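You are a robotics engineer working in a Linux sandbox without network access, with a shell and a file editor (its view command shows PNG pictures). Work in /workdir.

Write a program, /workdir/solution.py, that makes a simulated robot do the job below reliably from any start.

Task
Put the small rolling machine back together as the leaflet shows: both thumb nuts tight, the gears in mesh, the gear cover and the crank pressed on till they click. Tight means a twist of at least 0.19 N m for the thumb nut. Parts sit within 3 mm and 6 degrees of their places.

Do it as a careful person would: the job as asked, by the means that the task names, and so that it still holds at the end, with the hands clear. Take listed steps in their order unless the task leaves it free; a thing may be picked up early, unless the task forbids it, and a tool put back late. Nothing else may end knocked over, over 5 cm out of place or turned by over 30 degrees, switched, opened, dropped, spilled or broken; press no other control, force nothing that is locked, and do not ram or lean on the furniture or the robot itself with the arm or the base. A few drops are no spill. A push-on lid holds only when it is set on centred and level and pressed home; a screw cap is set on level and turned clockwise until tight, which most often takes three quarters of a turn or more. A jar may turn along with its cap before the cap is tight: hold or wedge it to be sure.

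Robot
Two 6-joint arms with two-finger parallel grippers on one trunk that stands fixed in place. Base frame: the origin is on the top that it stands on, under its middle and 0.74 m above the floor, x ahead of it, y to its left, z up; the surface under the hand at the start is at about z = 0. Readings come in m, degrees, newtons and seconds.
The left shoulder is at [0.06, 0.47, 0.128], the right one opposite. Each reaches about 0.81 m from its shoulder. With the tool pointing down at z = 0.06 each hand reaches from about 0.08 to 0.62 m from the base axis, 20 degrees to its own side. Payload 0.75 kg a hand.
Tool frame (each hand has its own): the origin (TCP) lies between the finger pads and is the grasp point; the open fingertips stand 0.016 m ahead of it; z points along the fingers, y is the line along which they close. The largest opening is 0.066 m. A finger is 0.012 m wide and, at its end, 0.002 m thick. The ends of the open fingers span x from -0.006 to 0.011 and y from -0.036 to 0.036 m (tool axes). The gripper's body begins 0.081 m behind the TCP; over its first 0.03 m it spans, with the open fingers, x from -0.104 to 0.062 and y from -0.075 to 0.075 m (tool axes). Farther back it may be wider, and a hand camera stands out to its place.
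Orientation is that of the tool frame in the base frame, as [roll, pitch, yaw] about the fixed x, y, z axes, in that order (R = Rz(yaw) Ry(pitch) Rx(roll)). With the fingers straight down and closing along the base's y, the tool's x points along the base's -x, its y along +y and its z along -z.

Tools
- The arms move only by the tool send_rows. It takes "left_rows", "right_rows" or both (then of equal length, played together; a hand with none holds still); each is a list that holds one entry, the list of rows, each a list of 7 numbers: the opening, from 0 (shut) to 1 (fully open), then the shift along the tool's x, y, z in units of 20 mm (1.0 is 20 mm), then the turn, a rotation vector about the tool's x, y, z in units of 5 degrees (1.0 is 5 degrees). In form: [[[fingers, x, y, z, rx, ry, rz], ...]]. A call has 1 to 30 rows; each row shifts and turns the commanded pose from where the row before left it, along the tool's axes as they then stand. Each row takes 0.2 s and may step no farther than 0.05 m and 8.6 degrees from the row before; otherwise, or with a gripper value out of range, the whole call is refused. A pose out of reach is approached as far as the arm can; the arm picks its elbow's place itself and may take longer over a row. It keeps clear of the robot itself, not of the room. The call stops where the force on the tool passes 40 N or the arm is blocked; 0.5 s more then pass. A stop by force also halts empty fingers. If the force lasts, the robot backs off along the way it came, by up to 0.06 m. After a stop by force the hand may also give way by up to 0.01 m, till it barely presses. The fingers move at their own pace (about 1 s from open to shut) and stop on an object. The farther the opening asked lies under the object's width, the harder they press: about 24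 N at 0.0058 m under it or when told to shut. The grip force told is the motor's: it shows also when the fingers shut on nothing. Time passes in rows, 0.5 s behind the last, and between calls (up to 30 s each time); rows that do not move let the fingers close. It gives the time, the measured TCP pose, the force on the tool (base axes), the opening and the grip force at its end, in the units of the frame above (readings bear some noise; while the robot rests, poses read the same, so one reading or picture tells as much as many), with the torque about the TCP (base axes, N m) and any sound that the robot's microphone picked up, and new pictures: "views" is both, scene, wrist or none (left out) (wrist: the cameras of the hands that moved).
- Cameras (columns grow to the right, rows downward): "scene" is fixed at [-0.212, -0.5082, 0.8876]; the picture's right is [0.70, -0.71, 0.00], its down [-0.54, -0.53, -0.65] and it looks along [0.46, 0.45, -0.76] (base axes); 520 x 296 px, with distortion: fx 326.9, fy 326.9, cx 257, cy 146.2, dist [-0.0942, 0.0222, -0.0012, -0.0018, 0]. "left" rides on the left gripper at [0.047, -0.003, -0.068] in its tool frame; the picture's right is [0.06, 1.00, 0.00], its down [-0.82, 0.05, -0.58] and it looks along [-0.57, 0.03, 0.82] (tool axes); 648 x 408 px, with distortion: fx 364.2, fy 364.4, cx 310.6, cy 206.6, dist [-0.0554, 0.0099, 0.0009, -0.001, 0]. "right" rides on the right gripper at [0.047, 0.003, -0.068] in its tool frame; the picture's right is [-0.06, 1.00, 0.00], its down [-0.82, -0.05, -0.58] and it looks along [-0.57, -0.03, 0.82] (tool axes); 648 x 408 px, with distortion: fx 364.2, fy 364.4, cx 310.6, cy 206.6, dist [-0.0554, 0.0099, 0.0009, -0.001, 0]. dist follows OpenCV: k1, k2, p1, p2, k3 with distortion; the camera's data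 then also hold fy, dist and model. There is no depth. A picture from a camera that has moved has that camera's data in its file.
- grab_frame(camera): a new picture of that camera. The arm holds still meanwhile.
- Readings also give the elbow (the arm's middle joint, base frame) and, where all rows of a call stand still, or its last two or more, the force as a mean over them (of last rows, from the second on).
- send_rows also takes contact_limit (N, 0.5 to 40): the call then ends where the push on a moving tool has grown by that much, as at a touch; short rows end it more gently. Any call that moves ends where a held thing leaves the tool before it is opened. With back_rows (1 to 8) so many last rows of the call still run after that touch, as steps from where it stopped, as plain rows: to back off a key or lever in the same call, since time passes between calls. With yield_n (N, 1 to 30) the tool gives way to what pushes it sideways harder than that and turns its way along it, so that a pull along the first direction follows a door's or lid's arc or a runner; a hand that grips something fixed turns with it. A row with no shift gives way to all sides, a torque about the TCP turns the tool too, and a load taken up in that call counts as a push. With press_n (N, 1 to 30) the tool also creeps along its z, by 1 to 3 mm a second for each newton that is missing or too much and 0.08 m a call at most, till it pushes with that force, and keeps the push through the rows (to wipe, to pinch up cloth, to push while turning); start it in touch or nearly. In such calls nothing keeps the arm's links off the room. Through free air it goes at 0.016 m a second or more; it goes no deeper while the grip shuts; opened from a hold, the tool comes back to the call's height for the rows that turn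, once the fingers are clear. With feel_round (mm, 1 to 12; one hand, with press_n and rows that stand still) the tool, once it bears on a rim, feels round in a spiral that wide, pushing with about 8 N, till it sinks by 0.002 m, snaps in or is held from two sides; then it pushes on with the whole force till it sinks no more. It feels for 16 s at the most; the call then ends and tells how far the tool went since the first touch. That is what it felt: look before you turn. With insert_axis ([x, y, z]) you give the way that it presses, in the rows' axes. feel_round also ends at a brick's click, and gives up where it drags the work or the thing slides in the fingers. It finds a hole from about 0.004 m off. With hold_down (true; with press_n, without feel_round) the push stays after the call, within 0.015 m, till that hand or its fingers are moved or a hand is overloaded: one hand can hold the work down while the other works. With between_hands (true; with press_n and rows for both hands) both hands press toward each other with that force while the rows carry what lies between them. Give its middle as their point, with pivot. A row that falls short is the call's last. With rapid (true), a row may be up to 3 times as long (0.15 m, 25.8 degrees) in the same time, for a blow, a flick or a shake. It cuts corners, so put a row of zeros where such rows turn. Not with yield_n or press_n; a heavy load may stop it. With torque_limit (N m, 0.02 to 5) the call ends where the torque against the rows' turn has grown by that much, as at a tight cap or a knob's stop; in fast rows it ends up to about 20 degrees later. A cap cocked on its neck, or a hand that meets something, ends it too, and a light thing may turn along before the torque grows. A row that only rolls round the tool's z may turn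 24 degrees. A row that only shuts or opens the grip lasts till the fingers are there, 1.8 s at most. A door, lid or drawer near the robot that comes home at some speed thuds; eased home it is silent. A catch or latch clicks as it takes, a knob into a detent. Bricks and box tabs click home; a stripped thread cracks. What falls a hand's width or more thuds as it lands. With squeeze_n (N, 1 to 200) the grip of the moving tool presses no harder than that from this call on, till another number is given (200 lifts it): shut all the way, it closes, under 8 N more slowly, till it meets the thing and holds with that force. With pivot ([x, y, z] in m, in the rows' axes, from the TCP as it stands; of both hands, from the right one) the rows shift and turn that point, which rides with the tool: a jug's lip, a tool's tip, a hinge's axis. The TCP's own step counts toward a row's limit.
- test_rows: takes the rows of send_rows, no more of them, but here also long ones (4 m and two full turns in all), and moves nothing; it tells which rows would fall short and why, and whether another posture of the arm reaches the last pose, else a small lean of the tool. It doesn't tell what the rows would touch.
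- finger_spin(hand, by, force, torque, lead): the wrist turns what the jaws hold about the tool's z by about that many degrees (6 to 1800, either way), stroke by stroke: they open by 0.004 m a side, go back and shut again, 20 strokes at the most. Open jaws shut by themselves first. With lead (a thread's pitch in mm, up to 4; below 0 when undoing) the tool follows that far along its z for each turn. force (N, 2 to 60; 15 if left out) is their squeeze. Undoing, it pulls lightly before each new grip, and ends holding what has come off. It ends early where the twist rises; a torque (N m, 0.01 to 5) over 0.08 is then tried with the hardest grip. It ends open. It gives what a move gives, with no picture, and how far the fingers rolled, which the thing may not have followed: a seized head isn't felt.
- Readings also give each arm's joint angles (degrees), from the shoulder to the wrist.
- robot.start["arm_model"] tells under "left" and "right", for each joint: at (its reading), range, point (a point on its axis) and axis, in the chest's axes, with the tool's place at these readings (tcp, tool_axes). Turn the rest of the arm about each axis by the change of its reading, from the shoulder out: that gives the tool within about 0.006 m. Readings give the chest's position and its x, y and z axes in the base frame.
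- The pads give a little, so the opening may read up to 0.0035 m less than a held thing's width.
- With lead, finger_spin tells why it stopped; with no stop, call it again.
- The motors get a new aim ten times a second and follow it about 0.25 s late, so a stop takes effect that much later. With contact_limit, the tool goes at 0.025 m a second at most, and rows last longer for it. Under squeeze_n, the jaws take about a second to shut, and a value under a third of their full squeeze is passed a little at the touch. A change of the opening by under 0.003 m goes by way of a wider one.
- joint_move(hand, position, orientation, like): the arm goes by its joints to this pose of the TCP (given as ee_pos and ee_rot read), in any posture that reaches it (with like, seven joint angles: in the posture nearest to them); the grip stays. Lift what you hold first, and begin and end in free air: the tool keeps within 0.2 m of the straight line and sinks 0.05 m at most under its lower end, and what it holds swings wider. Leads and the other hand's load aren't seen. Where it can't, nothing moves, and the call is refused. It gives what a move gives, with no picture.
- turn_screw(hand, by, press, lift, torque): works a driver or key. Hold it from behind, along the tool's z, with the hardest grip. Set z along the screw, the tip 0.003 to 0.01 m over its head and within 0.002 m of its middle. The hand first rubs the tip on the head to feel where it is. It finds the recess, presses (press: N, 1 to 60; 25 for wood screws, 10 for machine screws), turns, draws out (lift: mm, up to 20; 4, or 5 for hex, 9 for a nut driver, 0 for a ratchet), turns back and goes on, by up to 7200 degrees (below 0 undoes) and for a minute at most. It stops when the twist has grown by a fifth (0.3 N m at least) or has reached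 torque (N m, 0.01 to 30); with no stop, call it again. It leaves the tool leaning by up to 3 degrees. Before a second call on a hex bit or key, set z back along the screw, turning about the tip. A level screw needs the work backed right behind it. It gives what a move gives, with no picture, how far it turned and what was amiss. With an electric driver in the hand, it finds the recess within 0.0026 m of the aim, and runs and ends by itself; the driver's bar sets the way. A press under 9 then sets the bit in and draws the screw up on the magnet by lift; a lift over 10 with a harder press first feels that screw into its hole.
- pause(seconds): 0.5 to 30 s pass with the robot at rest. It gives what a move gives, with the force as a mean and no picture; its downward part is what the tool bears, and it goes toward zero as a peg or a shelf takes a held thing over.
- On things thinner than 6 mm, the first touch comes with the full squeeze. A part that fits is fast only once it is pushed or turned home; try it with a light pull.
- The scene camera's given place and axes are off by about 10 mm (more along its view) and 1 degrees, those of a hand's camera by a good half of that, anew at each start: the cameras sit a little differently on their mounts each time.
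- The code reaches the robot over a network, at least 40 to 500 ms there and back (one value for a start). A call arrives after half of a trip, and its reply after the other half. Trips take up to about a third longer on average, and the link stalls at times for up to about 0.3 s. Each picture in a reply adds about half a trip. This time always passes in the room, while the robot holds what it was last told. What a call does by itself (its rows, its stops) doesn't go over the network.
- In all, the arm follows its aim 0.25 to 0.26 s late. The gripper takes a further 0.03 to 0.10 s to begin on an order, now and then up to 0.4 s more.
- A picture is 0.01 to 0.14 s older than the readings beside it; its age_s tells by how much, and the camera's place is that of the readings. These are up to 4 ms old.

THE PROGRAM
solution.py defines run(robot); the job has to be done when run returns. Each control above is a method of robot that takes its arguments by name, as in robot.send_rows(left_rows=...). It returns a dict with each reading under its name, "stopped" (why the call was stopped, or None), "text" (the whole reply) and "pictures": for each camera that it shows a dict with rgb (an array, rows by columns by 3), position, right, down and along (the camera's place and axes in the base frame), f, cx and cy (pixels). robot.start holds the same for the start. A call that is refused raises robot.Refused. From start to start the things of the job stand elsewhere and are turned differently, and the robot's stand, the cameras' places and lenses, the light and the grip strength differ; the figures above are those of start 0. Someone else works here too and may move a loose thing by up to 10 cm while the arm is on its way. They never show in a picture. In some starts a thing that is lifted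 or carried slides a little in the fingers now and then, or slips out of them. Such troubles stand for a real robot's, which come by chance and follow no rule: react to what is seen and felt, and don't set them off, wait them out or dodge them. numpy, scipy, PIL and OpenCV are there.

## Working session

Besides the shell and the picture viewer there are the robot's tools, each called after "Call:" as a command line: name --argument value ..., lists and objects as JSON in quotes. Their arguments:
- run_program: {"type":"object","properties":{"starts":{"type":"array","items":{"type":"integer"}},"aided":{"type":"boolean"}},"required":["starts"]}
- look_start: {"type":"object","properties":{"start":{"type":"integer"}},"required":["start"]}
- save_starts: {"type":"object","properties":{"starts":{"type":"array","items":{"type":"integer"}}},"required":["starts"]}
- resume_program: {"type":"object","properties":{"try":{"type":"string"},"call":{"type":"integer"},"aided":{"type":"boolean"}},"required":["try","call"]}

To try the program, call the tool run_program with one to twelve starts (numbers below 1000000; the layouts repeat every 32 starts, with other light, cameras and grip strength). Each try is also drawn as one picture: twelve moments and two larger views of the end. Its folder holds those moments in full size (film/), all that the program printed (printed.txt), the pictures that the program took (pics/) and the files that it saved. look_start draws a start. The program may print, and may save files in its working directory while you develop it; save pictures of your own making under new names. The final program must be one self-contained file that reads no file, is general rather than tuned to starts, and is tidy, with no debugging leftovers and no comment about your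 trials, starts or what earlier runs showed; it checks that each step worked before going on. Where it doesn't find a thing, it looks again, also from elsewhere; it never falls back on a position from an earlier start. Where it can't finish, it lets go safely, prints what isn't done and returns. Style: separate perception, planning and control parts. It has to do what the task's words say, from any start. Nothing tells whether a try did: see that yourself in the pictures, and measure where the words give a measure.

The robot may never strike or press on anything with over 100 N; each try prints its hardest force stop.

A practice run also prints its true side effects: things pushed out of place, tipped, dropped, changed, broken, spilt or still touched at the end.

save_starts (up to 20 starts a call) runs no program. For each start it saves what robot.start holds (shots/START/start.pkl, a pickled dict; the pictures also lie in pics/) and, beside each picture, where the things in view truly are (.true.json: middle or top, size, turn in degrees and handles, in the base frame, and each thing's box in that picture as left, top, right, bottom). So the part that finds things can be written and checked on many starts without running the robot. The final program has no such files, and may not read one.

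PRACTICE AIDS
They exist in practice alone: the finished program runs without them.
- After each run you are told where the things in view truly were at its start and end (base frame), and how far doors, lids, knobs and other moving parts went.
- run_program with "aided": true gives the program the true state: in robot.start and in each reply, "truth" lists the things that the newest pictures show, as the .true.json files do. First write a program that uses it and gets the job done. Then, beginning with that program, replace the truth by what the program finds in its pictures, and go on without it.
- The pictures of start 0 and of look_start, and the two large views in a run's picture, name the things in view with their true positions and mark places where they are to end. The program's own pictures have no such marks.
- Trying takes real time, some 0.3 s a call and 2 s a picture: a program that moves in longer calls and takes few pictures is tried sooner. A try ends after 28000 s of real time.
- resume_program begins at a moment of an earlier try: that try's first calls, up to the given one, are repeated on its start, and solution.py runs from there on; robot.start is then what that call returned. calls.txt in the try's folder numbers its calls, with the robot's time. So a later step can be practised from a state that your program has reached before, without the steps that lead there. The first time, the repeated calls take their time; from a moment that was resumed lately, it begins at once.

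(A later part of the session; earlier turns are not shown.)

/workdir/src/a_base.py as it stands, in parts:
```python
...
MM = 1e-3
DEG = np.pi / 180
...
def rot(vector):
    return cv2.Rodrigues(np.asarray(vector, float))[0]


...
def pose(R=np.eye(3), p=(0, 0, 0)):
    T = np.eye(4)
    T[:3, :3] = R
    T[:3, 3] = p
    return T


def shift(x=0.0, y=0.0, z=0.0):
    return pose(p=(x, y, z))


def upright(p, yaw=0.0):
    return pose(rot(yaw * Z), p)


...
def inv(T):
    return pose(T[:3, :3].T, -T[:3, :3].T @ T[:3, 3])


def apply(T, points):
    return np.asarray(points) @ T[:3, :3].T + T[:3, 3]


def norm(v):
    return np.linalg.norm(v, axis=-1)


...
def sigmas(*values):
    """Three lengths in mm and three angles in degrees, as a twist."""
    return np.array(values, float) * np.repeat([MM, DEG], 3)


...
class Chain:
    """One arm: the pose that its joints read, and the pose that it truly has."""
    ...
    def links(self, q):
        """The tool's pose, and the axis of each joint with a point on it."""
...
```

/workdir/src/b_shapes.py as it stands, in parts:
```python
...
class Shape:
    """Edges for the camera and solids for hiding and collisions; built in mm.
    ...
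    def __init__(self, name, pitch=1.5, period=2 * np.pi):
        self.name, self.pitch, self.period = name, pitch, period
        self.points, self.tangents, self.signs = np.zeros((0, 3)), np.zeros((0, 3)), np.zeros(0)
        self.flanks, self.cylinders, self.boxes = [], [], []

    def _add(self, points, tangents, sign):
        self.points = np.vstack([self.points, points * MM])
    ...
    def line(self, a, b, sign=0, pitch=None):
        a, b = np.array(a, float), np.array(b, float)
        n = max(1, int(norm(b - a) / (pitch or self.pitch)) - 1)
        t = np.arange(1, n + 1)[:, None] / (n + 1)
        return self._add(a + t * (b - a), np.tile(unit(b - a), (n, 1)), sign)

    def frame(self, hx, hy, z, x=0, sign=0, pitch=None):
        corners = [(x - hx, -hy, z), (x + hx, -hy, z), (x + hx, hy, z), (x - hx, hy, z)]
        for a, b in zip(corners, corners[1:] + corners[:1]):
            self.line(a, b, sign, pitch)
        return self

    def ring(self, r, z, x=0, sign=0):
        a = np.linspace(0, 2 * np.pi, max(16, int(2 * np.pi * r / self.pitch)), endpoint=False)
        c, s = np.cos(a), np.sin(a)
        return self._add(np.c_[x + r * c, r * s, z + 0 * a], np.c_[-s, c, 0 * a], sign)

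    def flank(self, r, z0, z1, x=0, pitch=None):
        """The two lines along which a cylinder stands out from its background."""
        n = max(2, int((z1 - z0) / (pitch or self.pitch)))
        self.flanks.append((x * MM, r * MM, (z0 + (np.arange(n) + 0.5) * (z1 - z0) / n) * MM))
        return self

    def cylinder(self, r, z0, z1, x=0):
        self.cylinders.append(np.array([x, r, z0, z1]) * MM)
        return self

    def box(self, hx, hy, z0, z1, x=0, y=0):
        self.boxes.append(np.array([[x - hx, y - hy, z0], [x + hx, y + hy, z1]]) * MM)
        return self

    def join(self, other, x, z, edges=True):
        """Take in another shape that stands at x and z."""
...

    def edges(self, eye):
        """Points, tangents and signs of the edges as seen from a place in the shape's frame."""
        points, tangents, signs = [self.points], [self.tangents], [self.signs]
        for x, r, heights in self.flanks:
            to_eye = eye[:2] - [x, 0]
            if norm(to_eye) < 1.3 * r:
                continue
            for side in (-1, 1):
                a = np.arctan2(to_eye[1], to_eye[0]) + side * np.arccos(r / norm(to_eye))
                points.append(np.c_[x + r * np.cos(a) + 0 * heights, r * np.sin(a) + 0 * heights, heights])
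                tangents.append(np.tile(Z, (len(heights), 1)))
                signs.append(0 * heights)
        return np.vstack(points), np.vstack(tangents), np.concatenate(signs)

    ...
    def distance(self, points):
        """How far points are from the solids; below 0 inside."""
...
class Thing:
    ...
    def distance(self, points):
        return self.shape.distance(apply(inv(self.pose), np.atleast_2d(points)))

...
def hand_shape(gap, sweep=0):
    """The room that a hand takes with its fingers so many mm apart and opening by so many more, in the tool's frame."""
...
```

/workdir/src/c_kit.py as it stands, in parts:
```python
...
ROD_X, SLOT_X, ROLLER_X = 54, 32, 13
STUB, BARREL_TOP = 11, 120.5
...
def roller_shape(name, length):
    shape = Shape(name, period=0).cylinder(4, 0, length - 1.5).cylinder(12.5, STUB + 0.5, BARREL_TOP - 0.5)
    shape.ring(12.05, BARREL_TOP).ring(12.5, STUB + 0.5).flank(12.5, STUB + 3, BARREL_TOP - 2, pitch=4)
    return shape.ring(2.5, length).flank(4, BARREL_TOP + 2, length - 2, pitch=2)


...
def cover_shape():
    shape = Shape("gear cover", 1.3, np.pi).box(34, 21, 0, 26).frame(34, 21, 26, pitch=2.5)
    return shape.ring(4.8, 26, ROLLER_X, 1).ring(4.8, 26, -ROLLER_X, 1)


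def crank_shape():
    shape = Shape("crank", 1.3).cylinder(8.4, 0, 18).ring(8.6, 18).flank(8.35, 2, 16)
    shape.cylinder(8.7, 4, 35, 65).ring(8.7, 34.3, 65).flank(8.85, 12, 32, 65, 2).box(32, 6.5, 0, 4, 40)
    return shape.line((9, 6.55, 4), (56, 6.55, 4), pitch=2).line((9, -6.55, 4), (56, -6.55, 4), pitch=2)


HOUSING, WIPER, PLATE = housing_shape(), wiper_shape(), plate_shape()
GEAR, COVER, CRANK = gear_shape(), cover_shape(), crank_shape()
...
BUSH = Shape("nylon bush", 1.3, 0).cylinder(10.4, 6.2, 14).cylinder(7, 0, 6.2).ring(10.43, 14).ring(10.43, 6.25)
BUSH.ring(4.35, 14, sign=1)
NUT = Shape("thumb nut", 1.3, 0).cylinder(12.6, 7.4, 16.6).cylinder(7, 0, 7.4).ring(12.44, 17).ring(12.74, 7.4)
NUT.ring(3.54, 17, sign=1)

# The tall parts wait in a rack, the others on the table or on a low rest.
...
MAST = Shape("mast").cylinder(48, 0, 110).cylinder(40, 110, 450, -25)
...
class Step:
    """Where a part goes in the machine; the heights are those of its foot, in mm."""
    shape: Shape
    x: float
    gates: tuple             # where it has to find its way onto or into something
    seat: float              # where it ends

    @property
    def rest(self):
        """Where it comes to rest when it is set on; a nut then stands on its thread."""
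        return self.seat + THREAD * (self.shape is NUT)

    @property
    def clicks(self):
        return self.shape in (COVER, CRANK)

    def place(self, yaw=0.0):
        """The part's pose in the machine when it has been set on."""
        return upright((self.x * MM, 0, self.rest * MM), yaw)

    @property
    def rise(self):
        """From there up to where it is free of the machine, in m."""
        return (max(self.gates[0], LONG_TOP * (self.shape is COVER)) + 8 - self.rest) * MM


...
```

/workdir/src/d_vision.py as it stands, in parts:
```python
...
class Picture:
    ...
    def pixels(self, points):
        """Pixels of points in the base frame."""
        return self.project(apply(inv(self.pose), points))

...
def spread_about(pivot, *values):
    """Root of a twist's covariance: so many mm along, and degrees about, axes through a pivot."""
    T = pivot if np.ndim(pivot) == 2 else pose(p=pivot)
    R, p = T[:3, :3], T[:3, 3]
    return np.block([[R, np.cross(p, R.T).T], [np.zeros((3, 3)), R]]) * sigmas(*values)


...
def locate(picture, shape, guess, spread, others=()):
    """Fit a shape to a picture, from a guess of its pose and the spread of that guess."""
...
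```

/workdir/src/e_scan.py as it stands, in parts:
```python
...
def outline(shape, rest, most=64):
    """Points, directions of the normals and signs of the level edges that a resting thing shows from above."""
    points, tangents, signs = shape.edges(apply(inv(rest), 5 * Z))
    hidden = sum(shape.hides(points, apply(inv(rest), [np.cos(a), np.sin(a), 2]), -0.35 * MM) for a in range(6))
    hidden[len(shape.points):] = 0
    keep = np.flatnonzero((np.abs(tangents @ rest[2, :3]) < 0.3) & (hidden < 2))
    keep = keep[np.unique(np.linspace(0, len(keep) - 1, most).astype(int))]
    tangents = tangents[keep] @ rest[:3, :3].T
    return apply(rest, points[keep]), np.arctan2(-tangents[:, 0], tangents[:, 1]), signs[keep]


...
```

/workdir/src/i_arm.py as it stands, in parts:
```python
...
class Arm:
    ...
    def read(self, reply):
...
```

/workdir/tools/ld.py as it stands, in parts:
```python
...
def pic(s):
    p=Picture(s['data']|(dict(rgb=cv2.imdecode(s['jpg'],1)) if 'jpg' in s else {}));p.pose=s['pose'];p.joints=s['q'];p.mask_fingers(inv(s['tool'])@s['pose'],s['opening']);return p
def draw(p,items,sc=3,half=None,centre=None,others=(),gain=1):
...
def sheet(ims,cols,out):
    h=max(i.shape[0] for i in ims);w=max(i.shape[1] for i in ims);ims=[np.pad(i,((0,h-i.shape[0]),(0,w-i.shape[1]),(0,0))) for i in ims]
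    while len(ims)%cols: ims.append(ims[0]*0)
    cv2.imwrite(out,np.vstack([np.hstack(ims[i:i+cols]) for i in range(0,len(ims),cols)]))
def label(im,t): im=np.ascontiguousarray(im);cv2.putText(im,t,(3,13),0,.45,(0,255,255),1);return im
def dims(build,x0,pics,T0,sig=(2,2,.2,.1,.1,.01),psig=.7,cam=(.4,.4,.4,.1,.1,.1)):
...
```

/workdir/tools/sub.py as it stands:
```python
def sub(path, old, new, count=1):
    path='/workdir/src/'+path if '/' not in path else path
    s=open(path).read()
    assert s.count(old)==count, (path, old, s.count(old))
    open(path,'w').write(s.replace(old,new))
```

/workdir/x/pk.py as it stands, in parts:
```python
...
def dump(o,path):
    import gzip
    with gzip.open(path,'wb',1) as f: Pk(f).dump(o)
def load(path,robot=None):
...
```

```bash
cd /workdir; cat > /tmp/t.py <<'E'
exec(open('/workdir/tools/ld.py').read())
D=pickle.load(open('runs/047_start15/mast.pkl','rb'))
bad=np.array(['body' in d[4] for d in D]);g=np.array([d[3] for d in D])/MM
for lo in range(-10,45,5): m=(g>=lo)&(g<lo+5);print(lo,m.sum(),bad[m].mean().round(2))
H=hand_shape(41);S=Thing(MAST,np.eye(4)).skin
for d,b in zip(D,bad):
    if b and d[3]>.012:
        T=d[2];k=H.distance(apply(inv(T),S)).argmin();ch=Chain(d[0],[.06,.47*(1 if d[0]=='left' else -1),.128]);J=ch.links(d[1])[2]
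        print(d[0],round(d[3]/MM),re.findall(r'row \d+|short by \S+',d[4])[1:3],'mast pt',S[k]/MM,'in tool',apply(inv(T),S[k])/MM,'wrist',J[3]/MM)
E
python /tmp/t.py
```

```text
-10 161 0.55
-5 73 0.22
0 54 0.06
5 66 0.0
10 60 0.02
15 56 0.0
20 41 0.0
25 41 0.02
30 52 0.02
35 48 0.0
40 48 0.06
left 32 ['row 8', 'short by 0.014'] mast pt [-20.18  39.71 128.89] in tool [-131.67  -49.4   -82.29] wrist [ 24.85 195.13 214.65]
left 42 ['row 8', 'short by 0.029'] mast pt [ 5.79 47.65 66.  ] in tool [ 48.85  79.   -13.58] wrist [-88.65 213.04 149.18]
left 40 ['row 8', 'short by 0.01'] mast pt [  5.79  47.65 110.  ] in tool [ 49.11 104.78 -93.7 ] wrist [ 33.86 156.93 218.9 ]
right 27 ['row 8', 'short by 0.009'] mast pt [  5.79 -47.65  88.  ] in tool [ -7.76 104.34 -75.29] wrist [  68.68 -138.13  207.17]
right 40 ['row 8', 'short by 0.006'] mast pt [  5.79 -47.65  88.  ] in tool [-24.96 115.9  -63.68] wrist [ -26.89 -173.73  212.43]
```

```bash
cd /workdir; grep -E "DROPPED|Dropped" runs/0[34]*/log.txt | cut -c1-200; echo; grep -E "left the tool|thud" runs/0[34]*/log.txt | grep -v 044_ | cut -c1-200; awk '$1>=136 && $1<=318' runs/046_start16/log.txt | grep -v sweep | cut -c1-200 | head -70
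```

```text
runs/037_start5/log.txt:660 DROPPED brass gear [407.76 -74.13 188.16]
runs/040_start32/log.txt:782 DROPPED gear cover [137.3    2.3   45.13]
runs/040_start45/log.txt:281 DROPPED side plate [252.35 107.12 218.23]
runs/044_start20/log.txt:122 NOTE Dropped('the short roller slipped out of the fingers') @ send:1573 < send:2482 < follow:1586 < run:2525
runs/046_start16/log.txt:143 DROPPED blue wiper [320.55 191.51 199.79]

runs/037_start5/log.txt:660    # send_rows stopped in row 10 (left hand): the held thing left the tool; the commanded pose is now the measured one
runs/040_start32/log.txt:782    # send_rows stopped in row 14 (right hand): the held thing left the tool; the commanded pose is now the measured one
runs/040_start36/log.txt:684    # send_rows stopped in row 14 (left hand): the held thing left the tool; the commanded pose is now the measured one
runs/040_start36/log.txt:684   stroke 94 stopped in row 14 (left hand): the held thing left the tool; the commanded pose is now the measured one [-0.02 -0.01 -0.03] [ 0.3  0.2 -0.6] 0.0
runs/040_start45/log.txt:281    # send_rows heard: thud | stopped in row 1 (left hand): the held thing left the tool; the commanded pose is now the measured one
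runs/046_start16/log.txt:143    # send_rows heard: thud | stopped in row 12 (left hand): the held thing left the tool; the commanded pose is now the measured one
136    loc 43 sees blue wiper 0.86 81 [-0.2  0.8 -0.3  1.  -0.2 -1.2]
140 pick left blue wiper tilt 18 [ 0.39  0.43 -0.48  0.08 -0.07 -0.12] open 0.0189 24.2 [0.6 0.1 0.6]
142    trk 44 see_load blue wiper 0.88 70 [ 0.6 -0.  -1.3 -0.1 -0.4  0.2]
142 inspection [ 35.47 -35.4   25.  ] cost 1.91
143    # send_rows heard: thud | stopped in row 12 (left hand): the held thing left the tool; the commanded pose is now the measured one
143 DROPPED blue wiper [320.55 191.51 199.79]
149 retook aim [-0.4  -1.16  0.07  0.24 -0.33 -0.86] [-0.24 -0.65 -0.08 -0.22 -0.07 -0.12]
208 FOUND blue wiper [474.67 228.64   0.03  -0.12  -0.09  -8.29]
208 plans blue wiper ['1.4', 'inf']
208 plans blue wiper ['2.0', 'inf']
208 plans blue wiper ['1.9', 'inf']
208 plans blue wiper ['1.5', 'inf']
211    loc 77 sees blue wiper 0.63 107 [-0.2 -3.3  0.3 -1.7 -0.1  1.8]
214    loc 78 sees blue wiper 0.78 81 [-0.1  3.3 -0.1  1.5 -0.1 -2.3]
220 pick left blue wiper tilt 9 [-0.63 -0.16 -0.95  0.68 -0.05 -0.26] open 0.0189 23.9 [1.1 0.6 1.1]
222    trk 79 see_load blue wiper 1.0 77 [ 1.  -1.5 -0.7 -0.8 -0.7 -0.1]
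222 inspection [ 35.47 -35.4   25.  ] cost 2.07
224    trk 80 see_load blue wiper 0.95 77 [ 0.1 -0.   0.1 -0.  -0.  -0. ]
224    trk 80 see_machine machine2 0.68 111 [-0.7  0.2  0.3  0.1 -0.1 -0.1]
228    hover [ 0.08  0.07 28.52 -0.23  0.    0.01] [ 1.6 -2.5  0.7]
229    PECK 26 0 [-0.51  0.07 21.82 -0.02  0.08  0.16] [ 1.3 -1.4  0.5]
230    on [-0.34  0.32 19.91  0.08  0.07  0.16] [ 1.5 -1.9  1.1]
231    seat 3 [-0.28  0.48 13.52  0.09  0.06  0.3 ] [-0.3 -0.3 -0.3]
237    trk 81 see_machine machine2 0.86 204 [ 0.4 -0.  -0.5 -0.1 -0.1 -0.1]
237 CHECK blue wiper 0.61 [ 0.25 -0.15  1.35  0.33 -0.04 -1.7 ] 109
240    trk 82 see_machine machine3 0.88 218 [ 0.2 -0.1 -0.4 -0.1 -0.1  0. ]
240 CHECK blue wiper 0.62 [-0.17  0.13  2.06 -0.77 -0.05 -1.75] 109
240 STATE step 3 blue wiper clock 503 wall 294 cpu 25
240 plans blue wiper ['2.0', 'inf']
243    loc 83 sees blue wiper 0.41 129 [-1.6 -1.2 -0.3 -0.6 -0.2 -9. ]
245    loc 84 sees blue wiper 0.37 129 [ 24.2 -17.8   0.2   1.5   1.7   4.2]
247    loc 85 sees blue wiper 0.66 131 [-2.9 -5.8 -0.2 -2.6  1.3  2.2]
250    loc 86 sees blue wiper 0.19 102 [-6.1 -1.4  0.3  0.1 -0.2 -0.7]
250 plans blue wiper ['3.0', 'inf']
253    loc 87 sees blue wiper 0.39 129 [  1.    5.   -0.4   3.3  -1.4 -10.9]
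255    loc 88 sees blue wiper 0.38 129 [19.1  4.7  0.6 -0.3  0.   4.4]
257    loc 89 sees blue wiper 0.57 135 [-1.2 -0.5 -0.  -0.1  0.3  6.8]
260    loc 90 sees blue wiper 0.27 100 [-6.1 -0.4  0.3 -0.1 -0.2  1.2]
260 plans blue wiper ['4.0', 'inf']
263    loc 91 sees blue wiper 0.32 129 [16.7  2.9  1.   1.1  1.3 -1. ]
265    loc 92 sees blue wiper 0.65 133 [ -0.  -17.8  -0.9   0.1  -0.8  -4.5]
268    loc 93 sees blue wiper 0.23 100 [-5.6 -0.2  0.1  0.   0.1  0.1]
268 plans blue wiper ['5.0', 'inf']
271    loc 94 sees blue wiper 0.55 129 [  9.7 -25.9  -0.7  -0.2   0.6   0.3]
274    loc 95 sees blue wiper 0.23 100 [ 5.1 -1.1 -0.6 -0.   0.6 -1.9]
274 plans blue wiper ['6.1', 'inf']
277    loc 96 sees blue wiper 0.59 133 [-7.7  0.   0.1  0.2 -1.4  4.2]
280    loc 97 sees blue wiper 0.51 100 [ 1.6  0.4  0.3 -0.5  0.3 -1.1]
288 pick left blue wiper tilt -9 [-0.72 -1.41 -0.39  0.43 -0.21 -0.02] open 0.0 18.5 [ 3.6 -1.9  0. ]
290 plans blue wiper ['7.0', 'inf']
293 retook aim [ 0.12 -0.08  0.59  0.16 -0.5  -0.1 ] [ 0.1  -0.17  0.34  0.14 -0.26 -0.11]
294    loc 98 sees blue wiper 0.59 133 [-1.6 -0.4 -0.2  0.4 -2.   0.8]
297    loc 99 sees blue wiper 0.43 100 [ 1.8  0.7  0.8 -0.2  0.7 -0.9]
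297 plans blue wiper ['8.0', 'inf']
300    loc 100 sees blue wiper 0.56 134 [-4.9 10.2  1.  -1.   6.1  0.5]
303    loc 101 sees blue wiper 0.27 102 [-1.2 -0.2  0.7  0.  -0.9  0.8]
303 plans blue wiper ['9.0', 'inf']
306    loc 102 sees blue wiper 0.61 133 [ 5.1  2.2  0.4  0.2  1.9 -0. ]
309    loc 103 sees blue wiper 0.3 100 [-6.8 -1.2 -0.4  0.   0.3  0.5]
309 plans blue wiper ['10.0', 'inf']
312    loc 104 sees blue wiper 0.3 129 [-6.7  6.8  0.1 -0.3 -4.1  0.7]
314    loc 105 sees blue wiper 0.61 133 [ 0.6 17.5  0.9 -0.8 -5.2 -0.4]
317    loc 106 sees blue wiper 0.27 129 [-6.7 -0.1  0.5 -0.1 -0.2  0.7]
317 RESULT failed at 3 Trouble('the blue wiper could not be picked up') @ fetch:1937 < set_in:2362 < do:2347 < assemble:2327 < run:2322 < run:2535
317 STATE failed clock 682 wall 383 cpu 29
318 END clock 688 wall 385 cpu 29 MB 537
```

```bash
cd /workdir; cat > tools/fell.py <<'E'
exec(open('/workdir/tools/ld.py').read())
def cases():
    out=[]
    for d in sorted(glob.glob('runs/044*/shots.pkl')):
        S=[s for s in pickle.load(open(d,'rb')) if s.get('fell')]
        for k,g in itertools.groupby(S,key=lambda s:str(s['fell'])):
            g=list(g);out.append((d.split('/')[1],g[0]['fell'],g))
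    return sorted(out,key=lambda c:c[1]['name'])
if __name__=='__main__':
    C=cases();pickle.dump(C,open('v/fell.pkl','wb'))
    for i,(d,t,g) in enumerate(C): print(i,d[9:],t['name'],np.array(t['centre'])/MM,t['yaw'],t.get('tilt'),np.array(t['foot_top_z'])/MM,len(g))
E
python tools/fell.py
```

```text
0 15 blue wiper [139. 172.  86.] -152.0 0 [ 26. 146.] 3
1 16 blue wiper [158. 404.  14.] -14.0 100 [ 0. 29.] 3
2 16 blue wiper [402. 340.   3.] -62.0 90 [0. 6.] 3
3 20 blue wiper [370. 164.   3.] -180.0 90 [0. 6.] 3
4 20 blue wiper [400. 123.   3.] -21.0 90 [0. 6.] 3
5 21 blue wiper [306.  15.  16.] -158.0 90 [ 6. 26.] 3
6 21 blue wiper [245. 144.   3.] -15.0 90 [0. 6.] 3
7 23 blue wiper [239. 278.  80.] -82.0 0 [ 20. 140.] 3
8 23 blue wiper [158. 285.   3.] 5.0 90 [0. 6.] 3
9 15 brass gear [313.  28.   5.] -44.0 0 [ 0. 10.] 3
10 15 brass gear [160. 146.   5.] 62.0 0 [ 0. 10.] 3
11 16 brass gear [243. 118.   5.] 36.0 180 [ 0. 10.] 3
12 16 brass gear [282.   0.   5.] 157.0 0 [ 0. 10.] 3
13 20 brass gear [312.  69.   5.] -122.0 0 [ 0. 10.] 3
14 20 brass gear [400.   6.   5.] -16.0 180 [ 0. 10.] 3
15 21 brass gear [202.  46.   5.] 84.0 0 [ 0. 10.] 3
16 21 brass gear [227.   8.  31.] 67.0 0 [26. 36.] 3
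17 23 brass gear [186.  34.   5.] 60.0 0 [ 0. 10.] 3
18 23 brass gear [257.  94.  34.] 10.0 14 [26. 43.] 3
19 15 crank [152.  52.   9.] -118.0 90 [ 0. 18.] 3
20 16 crank [429.  93.  14.] 155.0 69 [-2. 29.] 3
21 20 crank [453. 463.   9.] -153.0 90 [ 0. 18.] 3
22 23 crank [351. 269.  18.] -84.0 0 [ 0. 36.] 3
23 15 gear cover [90. 73. 21.] -45.0 154 [ 0. 42.] 3
24 16 gear cover [ 397. -198.   13.] 170.0 0 [ 0. 26.] 3
25 20 gear cover [167. -85.  13.] 23.0 180 [ 0. 26.] 3
26 21 gear cover [144. -17.  13.] -72.0 180 [ 0. 26.] 3
27 23 gear cover [297. 140.  39.] -98.0 178 [25. 53.] 3
28 16 long roller [317. 115.  13.] -172.0 90 [-1. 26.] 3
29 20 long roller [397. 333.  17.] -89.0 97 [-8. 42.] 3
30 21 long roller [309. 124.  84.] -114.0 0 [  0. 168.] 3
31 23 long roller [382. 170.  13.] 100.0 90 [-3. 28.] 3
32 15 nylon bush [181.  29.  10.] 66.0 90 [ 0. 20.] 3
33 15 nylon bush [213. 135.   7.] -24.0 0 [ 0. 14.] 3
34 16 nylon bush [147. -39.   7.] 120.0 0 [ 0. 14.] 3
35 16 nylon bush [253. -99.   7.] -34.0 0 [ 0. 14.] 3
36 20 nylon bush [165. 179.   7.] 44.0 0 [ 0. 14.] 3
37 20 nylon bush [383.  32.   7.] -163.0 180 [ 0. 14.] 3
38 21 nylon bush [152.  79.   7.] -34.0 0 [ 0. 14.] 3
39 21 nylon bush [248.  27.  33.] -84.0 0 [26. 40.] 3
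40 23 nylon bush [160. 131.   7.] -18.0 0 [ 0. 14.] 3
41 23 nylon bush [192.  65.   7.] -48.0 0 [ 0. 14.] 3
42 16 short roller [357. 226.  15.] -155.0 88 [-5. 35.] 3
43 21 short roller [423. 234.  13.] -83.0 90 [-3. 28.] 3
44 23 short roller [276. 322.  32.] -87.0 90 [18. 47.] 3
45 15 side plate [150. 103.  14.] -135.0 14 [ 0. 28.] 3
46 16 side plate [355. -72.  15.] -54.0 0 [12. 18.] 3
47 20 side plate [199. 146.   3.] 76.0 180 [0. 6.] 3
48 21 side plate [320.  -2.  16.] -81.0 30 [ 0. 32.] 3
49 23 side plate [295.  60.  29.] -170.0 0 [26. 32.] 3
50 15 spacer tube [ 75. 145.  81.] -177.0 0 [ 26. 136.] 3
51 15 spacer tube [306. 161.  75.] -68.0 0 [ 20. 130.] 3
52 16 spacer tube [362. 102.   6.] -136.0 90 [-3. 15.] 3
53 16 spacer tube [167.  96.  55.] -104.0 0 [  0. 110.] 3
54 20 spacer tube [283. 192.  55.] -129.0 0 [  0. 110.] 3
55 20 spacer tube [283. 192.  55.] -129.0 0 [  0. 110.] 3
56 21 spacer tube [267. 171.  55.] -113.0 0 [  0. 110.] 3
57 23 spacer tube [297. 229.  75.] -93.0 0 [ 20. 130.] 6
58 15 thumb nut [119.  93.   9.] 68.0 0 [ 0. 17.] 3
59 15 thumb nut [118.   1.   9.] -96.0 0 [ 0. 17.] 3
60 16 thumb nut [ 185. -118.   12.] 70.0 90 [-5. 29.] 3
61 16 thumb nut [252.  13.   9.] 50.0 0 [ 0. 17.] 3
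62 20 thumb nut [187.  14.  12.] 66.0 90 [-5. 29.] 3
63 20 thumb nut [124.  -4.   9.] 21.0 0 [ 0. 17.] 3
64 21 thumb nut [259. -78.  10.] 2.0 49 [-7. 27.] 3
65 21 thumb nut [309.  53.  15.] 122.0 180 [ 6. 23.] 3
66 23 thumb nut [255.   4.   9.] 77.0 0 [ 0. 17.] 3
67 23 thumb nut [144.  10.   9.] 168.0 0 [ 0. 17.] 3
```

```bash
cd /workdir; cat > tools/fellv.py <<'E'
exec(open('/workdir/tools/ld.py').read())
C=pickle.load(open('v/fell.pkl','rb'));half=float(sys.argv[1]);ims=[]
for i in map(int,sys.argv[2:]):
    d,t,g=C[i]
    for s in g[:2]:
        p=pic(s);c=p.pixels(np.array(t['centre']));h=half*MM*364/norm(p.pose[:3,3]-t['centre'])
        ims.append(label(cv2.resize(draw(p,[],4,h,c),(300,300),interpolation=cv2.INTER_AREA),str(i)))
sheet(ims,6,'v/a.png')
E
python tools/fellv.py 52 19 20 21 23 25 26; cp v/a.png v/b.png; python tools/fellv.py 19 32 37 60 64 65 11; python - <<'E'
import cv2,numpy as np
cv2.imwrite('/workdir/v/a.png',np.vstack([cv2.imread('/workdir/v/b.png'),cv2.imread('/workdir/v/a.png')]))
E
```

```text
(no output)
```

View /workdir/v/a.png

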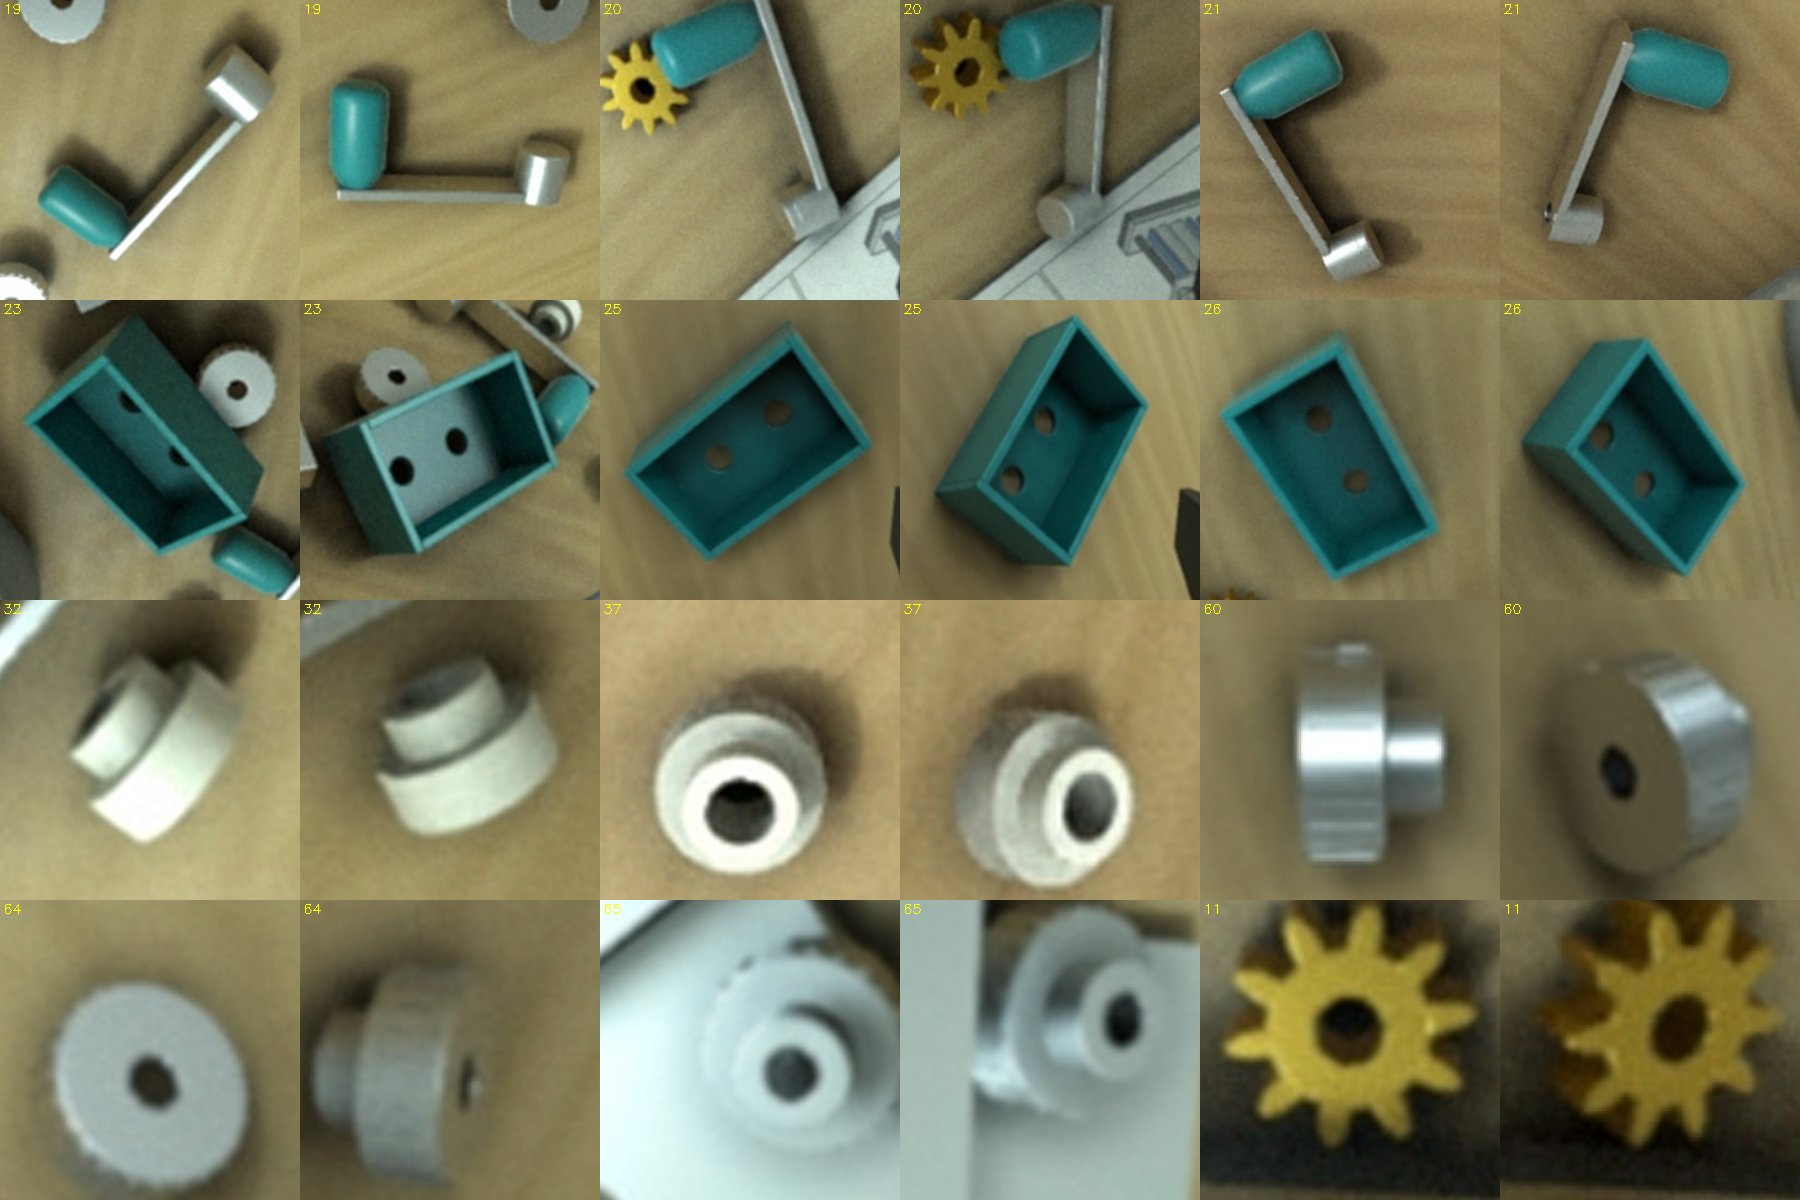

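```bash
cd /workdir; cp -r src /tmp/src_before_regrip; cat > /tmp/p.py <<'E'
exec(open('/workdir/tools/sub.py').read())
sub('b_shapes.py','''        self.flanks, self.cylinders, self.boxes = [], [], []
''','''        self.flanks, self.cylinders, self.boxes = [], [], []
        self.underside = None
''')
sub('b_shapes.py','''    def edges(self, eye):
        """Points, tangents and signs of the edges as seen from a place in the shape's frame."""
        points, tangents, signs = [self.points], [self.tangents], [self.signs]
        for x, r, heights in self.flanks:
''','''    def below(self):
        """A copy to take further edges, which count when the shape is seen from the side or from below."""
        self.underside = Shape(self.name, self.pitch).join(self, 0, 0)
        return self.underside

    def facing(self, eye):
        return self.underside if self.underside and eye[2] < 0.55 * norm(eye) else self

    def edges(self, eye):
        """Points, tangents and signs of the edges as seen from a place in the shape's frame."""
        model = self.facing(eye)
        points, tangents, signs = [model.points], [model.tangents], [model.signs]
        for x, r, heights in model.flanks:
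''')
sub('b_shapes.py','''    @property
    def skin(self):
        return apply(self.pose, self.shape.skin)
''','''    @property
    def skin(self):
        return apply(self.pose, self.shape.skin)

    @property
    def heights(self):
        """Of its lowest and its highest point."""
        heights = apply(self.pose, self.shape.corners)[:, 2]
        return heights.min(), heights.max()
''')
sub('c_kit.py','''    return shape.ring(2.5, length).flank(4, BARREL_TOP + 2, length - 2, pitch=2)
''','''    shape.ring(2.5, length).flank(4, BARREL_TOP + 2, length - 2, pitch=2).below().flank(4, 1.5, STUB - 1)
    return shape
''')
sub('c_kit.py','''    return shape.ring(4.8, 26, ROLLER_X, 1).ring(4.8, 26, -ROLLER_X, 1)
''','''    underside = shape.ring(4.8, 26, ROLLER_X, 1).ring(4.8, 26, -ROLLER_X, 1).below()
    underside.frame(34, 21, 0, pitch=2.5).frame(31.5, 18.5, 0, sign=1, pitch=2.5)
    for x, y in itertools.product((-34, 34), (-21, 21)):
        underside.line((x, y, 0), (x, y, 26), pitch=2.5)
    return shape
''')
sub('c_kit.py','''    return shape.line((9, 6.55, 4), (56, 6.55, 4), pitch=2).line((9, -6.55, 4), (56, -6.55, 4), pitch=2)
''','''    shape.line((9, 6.55, 4), (56, 6.55, 4), pitch=2).line((9, -6.55, 4), (56, -6.55, 4), pitch=2)
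    shape.below().ring(8.4, 0).line((9, 6.55, 0), (71, 6.55, 0), pitch=2).line((9, -6.55, 0), (71, -6.55, 0), pitch=2)
    return shape
''')
sub('c_kit.py','''BUSH.ring(4.35, 14, sign=1)
''','''BUSH.ring(4.35, 14, sign=1).below().ring(7, 0).ring(4.35, 0, sign=1).flank(10.4, 6.7, 13.5).flank(7, 0.5, 5.5)
''')
sub('c_kit.py','''NUT.ring(3.54, 17, sign=1)
''','''NUT.ring(3.54, 17, sign=1).below().ring(7, 0).ring(3.5, 0, sign=1).flank(12.6, 8, 16).flank(7, 0.5, 6.5)
''')
sub('e_scan.py','''    points, tangents, signs = shape.edges(apply(inv(rest), 5 * Z))
''','''    eye = apply(inv(rest), 5 * Z)
    points, tangents, signs = shape.edges(eye)
''')
sub('e_scan.py','''    hidden[len(shape.points):] = 0
''','''    hidden[len(shape.facing(eye).points):] = 0
''')
E
python /tmp/p.py; cat > /tmp/t.py <<'E'
exec(open('/workdir/tools/ld.py').read())
C=pickle.load(open('v/fell.pkl','rb'))
def rest(shape,ax,ay):
    T=pose(rot(ay*DEG*Y)@rot(ax*DEG*X));return shift(z=-Thing(shape,T).heights[0])@T
def best(i,shape,r):
    d,t,g=C[i];P=[pic(s) for s in g];p=P[0];c=[]
    for yaw in np.arange(24)*15*DEG:
        T=upright((0,0,0),yaw)@r;T=pose(p=t['centre']-Thing(shape,T).middle)@T
        c.append(locate(p,shape,T,spread_about(inv(T)@pose(p=t['centre']),5,5,2,2,2,8)))
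    f=max(c,key=lambda f:f.evidence);return P,f.pose
ims=[]
def show(P,sh,Ts,h):
    for p,T in zip(P[:2],Ts): ims.append(cv2.resize(draw(p,[(sh,T)],5,h),(400,400),interpolation=cv2.INTER_AREA))
def bush(r,R,z,h): return Shape('b',1.3).cylinder(R,z,14).cylinder(r,0,z).ring(R,14).ring(R,z).ring(r,0).ring(h,0,sign=1).ring(h,14,sign=1).flank(R,6.7,13.5).flank(r,.5,5.5)
def nut(r,R,z,h): return Shape('b',1.3).cylinder(R,z,16.6).cylinder(r,0,z).ring(R,17).ring(R,z).ring(r,0).ring(h,0,sign=1).ring(h,17,sign=1).flank(R,8,16).flank(r,.5,6.5)
def cover(a,b,w): return Shape('c',2).box(a,b,0,26).frame(a,b,26).frame(a,b,0).frame(a-w,b-w,0,sign=1)
def crank(r,h,R,z1,t,w,e): return Shape('c',1.3).cylinder(r,0,h).cylinder(R,4,z1,65).box(32,w,0,t,40).ring(r,h).ring(r,0).flank(r,2,16).flank(R,12,30,65).line((60,0,z1+.1),(70,0,z1+.1)).line((9,w,t),(56,w,t)).line((9,-w,t),(56,-w,t)).line((9,w,0),(70,w,0)).line((9,-w,0),(70,-w,0)).line((e,w,0),(e,w,t),pitch=.8).line((e,-w,0),(e,-w,t),pitch=.8)
for i,shape,r,b,x0,h in ((32,BUSH,(0,90),bush,(7,10.4,6.2,4.35),35),(37,BUSH,(0,180),bush,(7,10.4,6.2,4.35),35),(60,NUT,(0,90),nut,(7,12.6,7.4,3.5),35),(65,NUT,(0,180),nut,(7,12.6,7.4,3.5),35),(25,COVER,(0,180),cover,(34,21,2.5),90),(19,CRANK,(90,0),crank,(8.4,18,8.8,35.5,4,6.5,72),90)):
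    c=[best(i,shape,rest(shape,s*r[0],r[1])) for s in ((1,-1) if r[0] else (1,))];P,T=max(c,key=lambda a:locate(a[0][0],shape,a[1],np.diag(sigmas(*[.3]*6))).evidence)
    sh,Ts=dims(b,x0,P[:2],T,(1,1,1,2,2,2),.7,(.7,.7,.7,.3,.3,.3));show(P,sh,Ts,h)
sheet(ims,4,'v/a.png')
E
python /tmp/t.py
```

```text
x [ 7.17 10.56  5.88  6.62] sd [0.04 0.05 0.04 0.12] sup [0.69 0.76] pose [175.06  33.14   5.62  18.6   87.88 -19.57]
x [ 6.9  10.4   5.79  6.91] sd [0.04 0.05 0.08 0.04] sup [0.84 0.9 ] pose [385.27  26.78  13.26 -68.59 165.58   0.52]
x [ 6.76 12.96  7.38  3.51] sd [0.08 0.05 0.04 0.06] sup [0.66 0.68] pose [ 173.99 -113.16    9.9    14.38   90.51  -14.08]
x [ 6.79 12.39  6.78  6.8 ] sd [0.04 0.06 0.09 0.05] sup [0.83 0.57] pose [312.61  58.33  21.09  68.87 166.26   1.81]
x [33.69 20.89  3.24] sd [0.15 0.1  0.06] sup [0.66 0.28] pose [ 168.45  -83.23   24.85   36.7  -170.56   -2.98]
x [ 8.95 17.22  9.08 35.52  3.06  6.84 71.9 ] sd [0.04 0.05 0.03 0.11 0.03 0.07 0.1 ] sup [0.87 0.89] pose [181.37  74.66   9.31  53.49 -89.57 -89.3 ]
```

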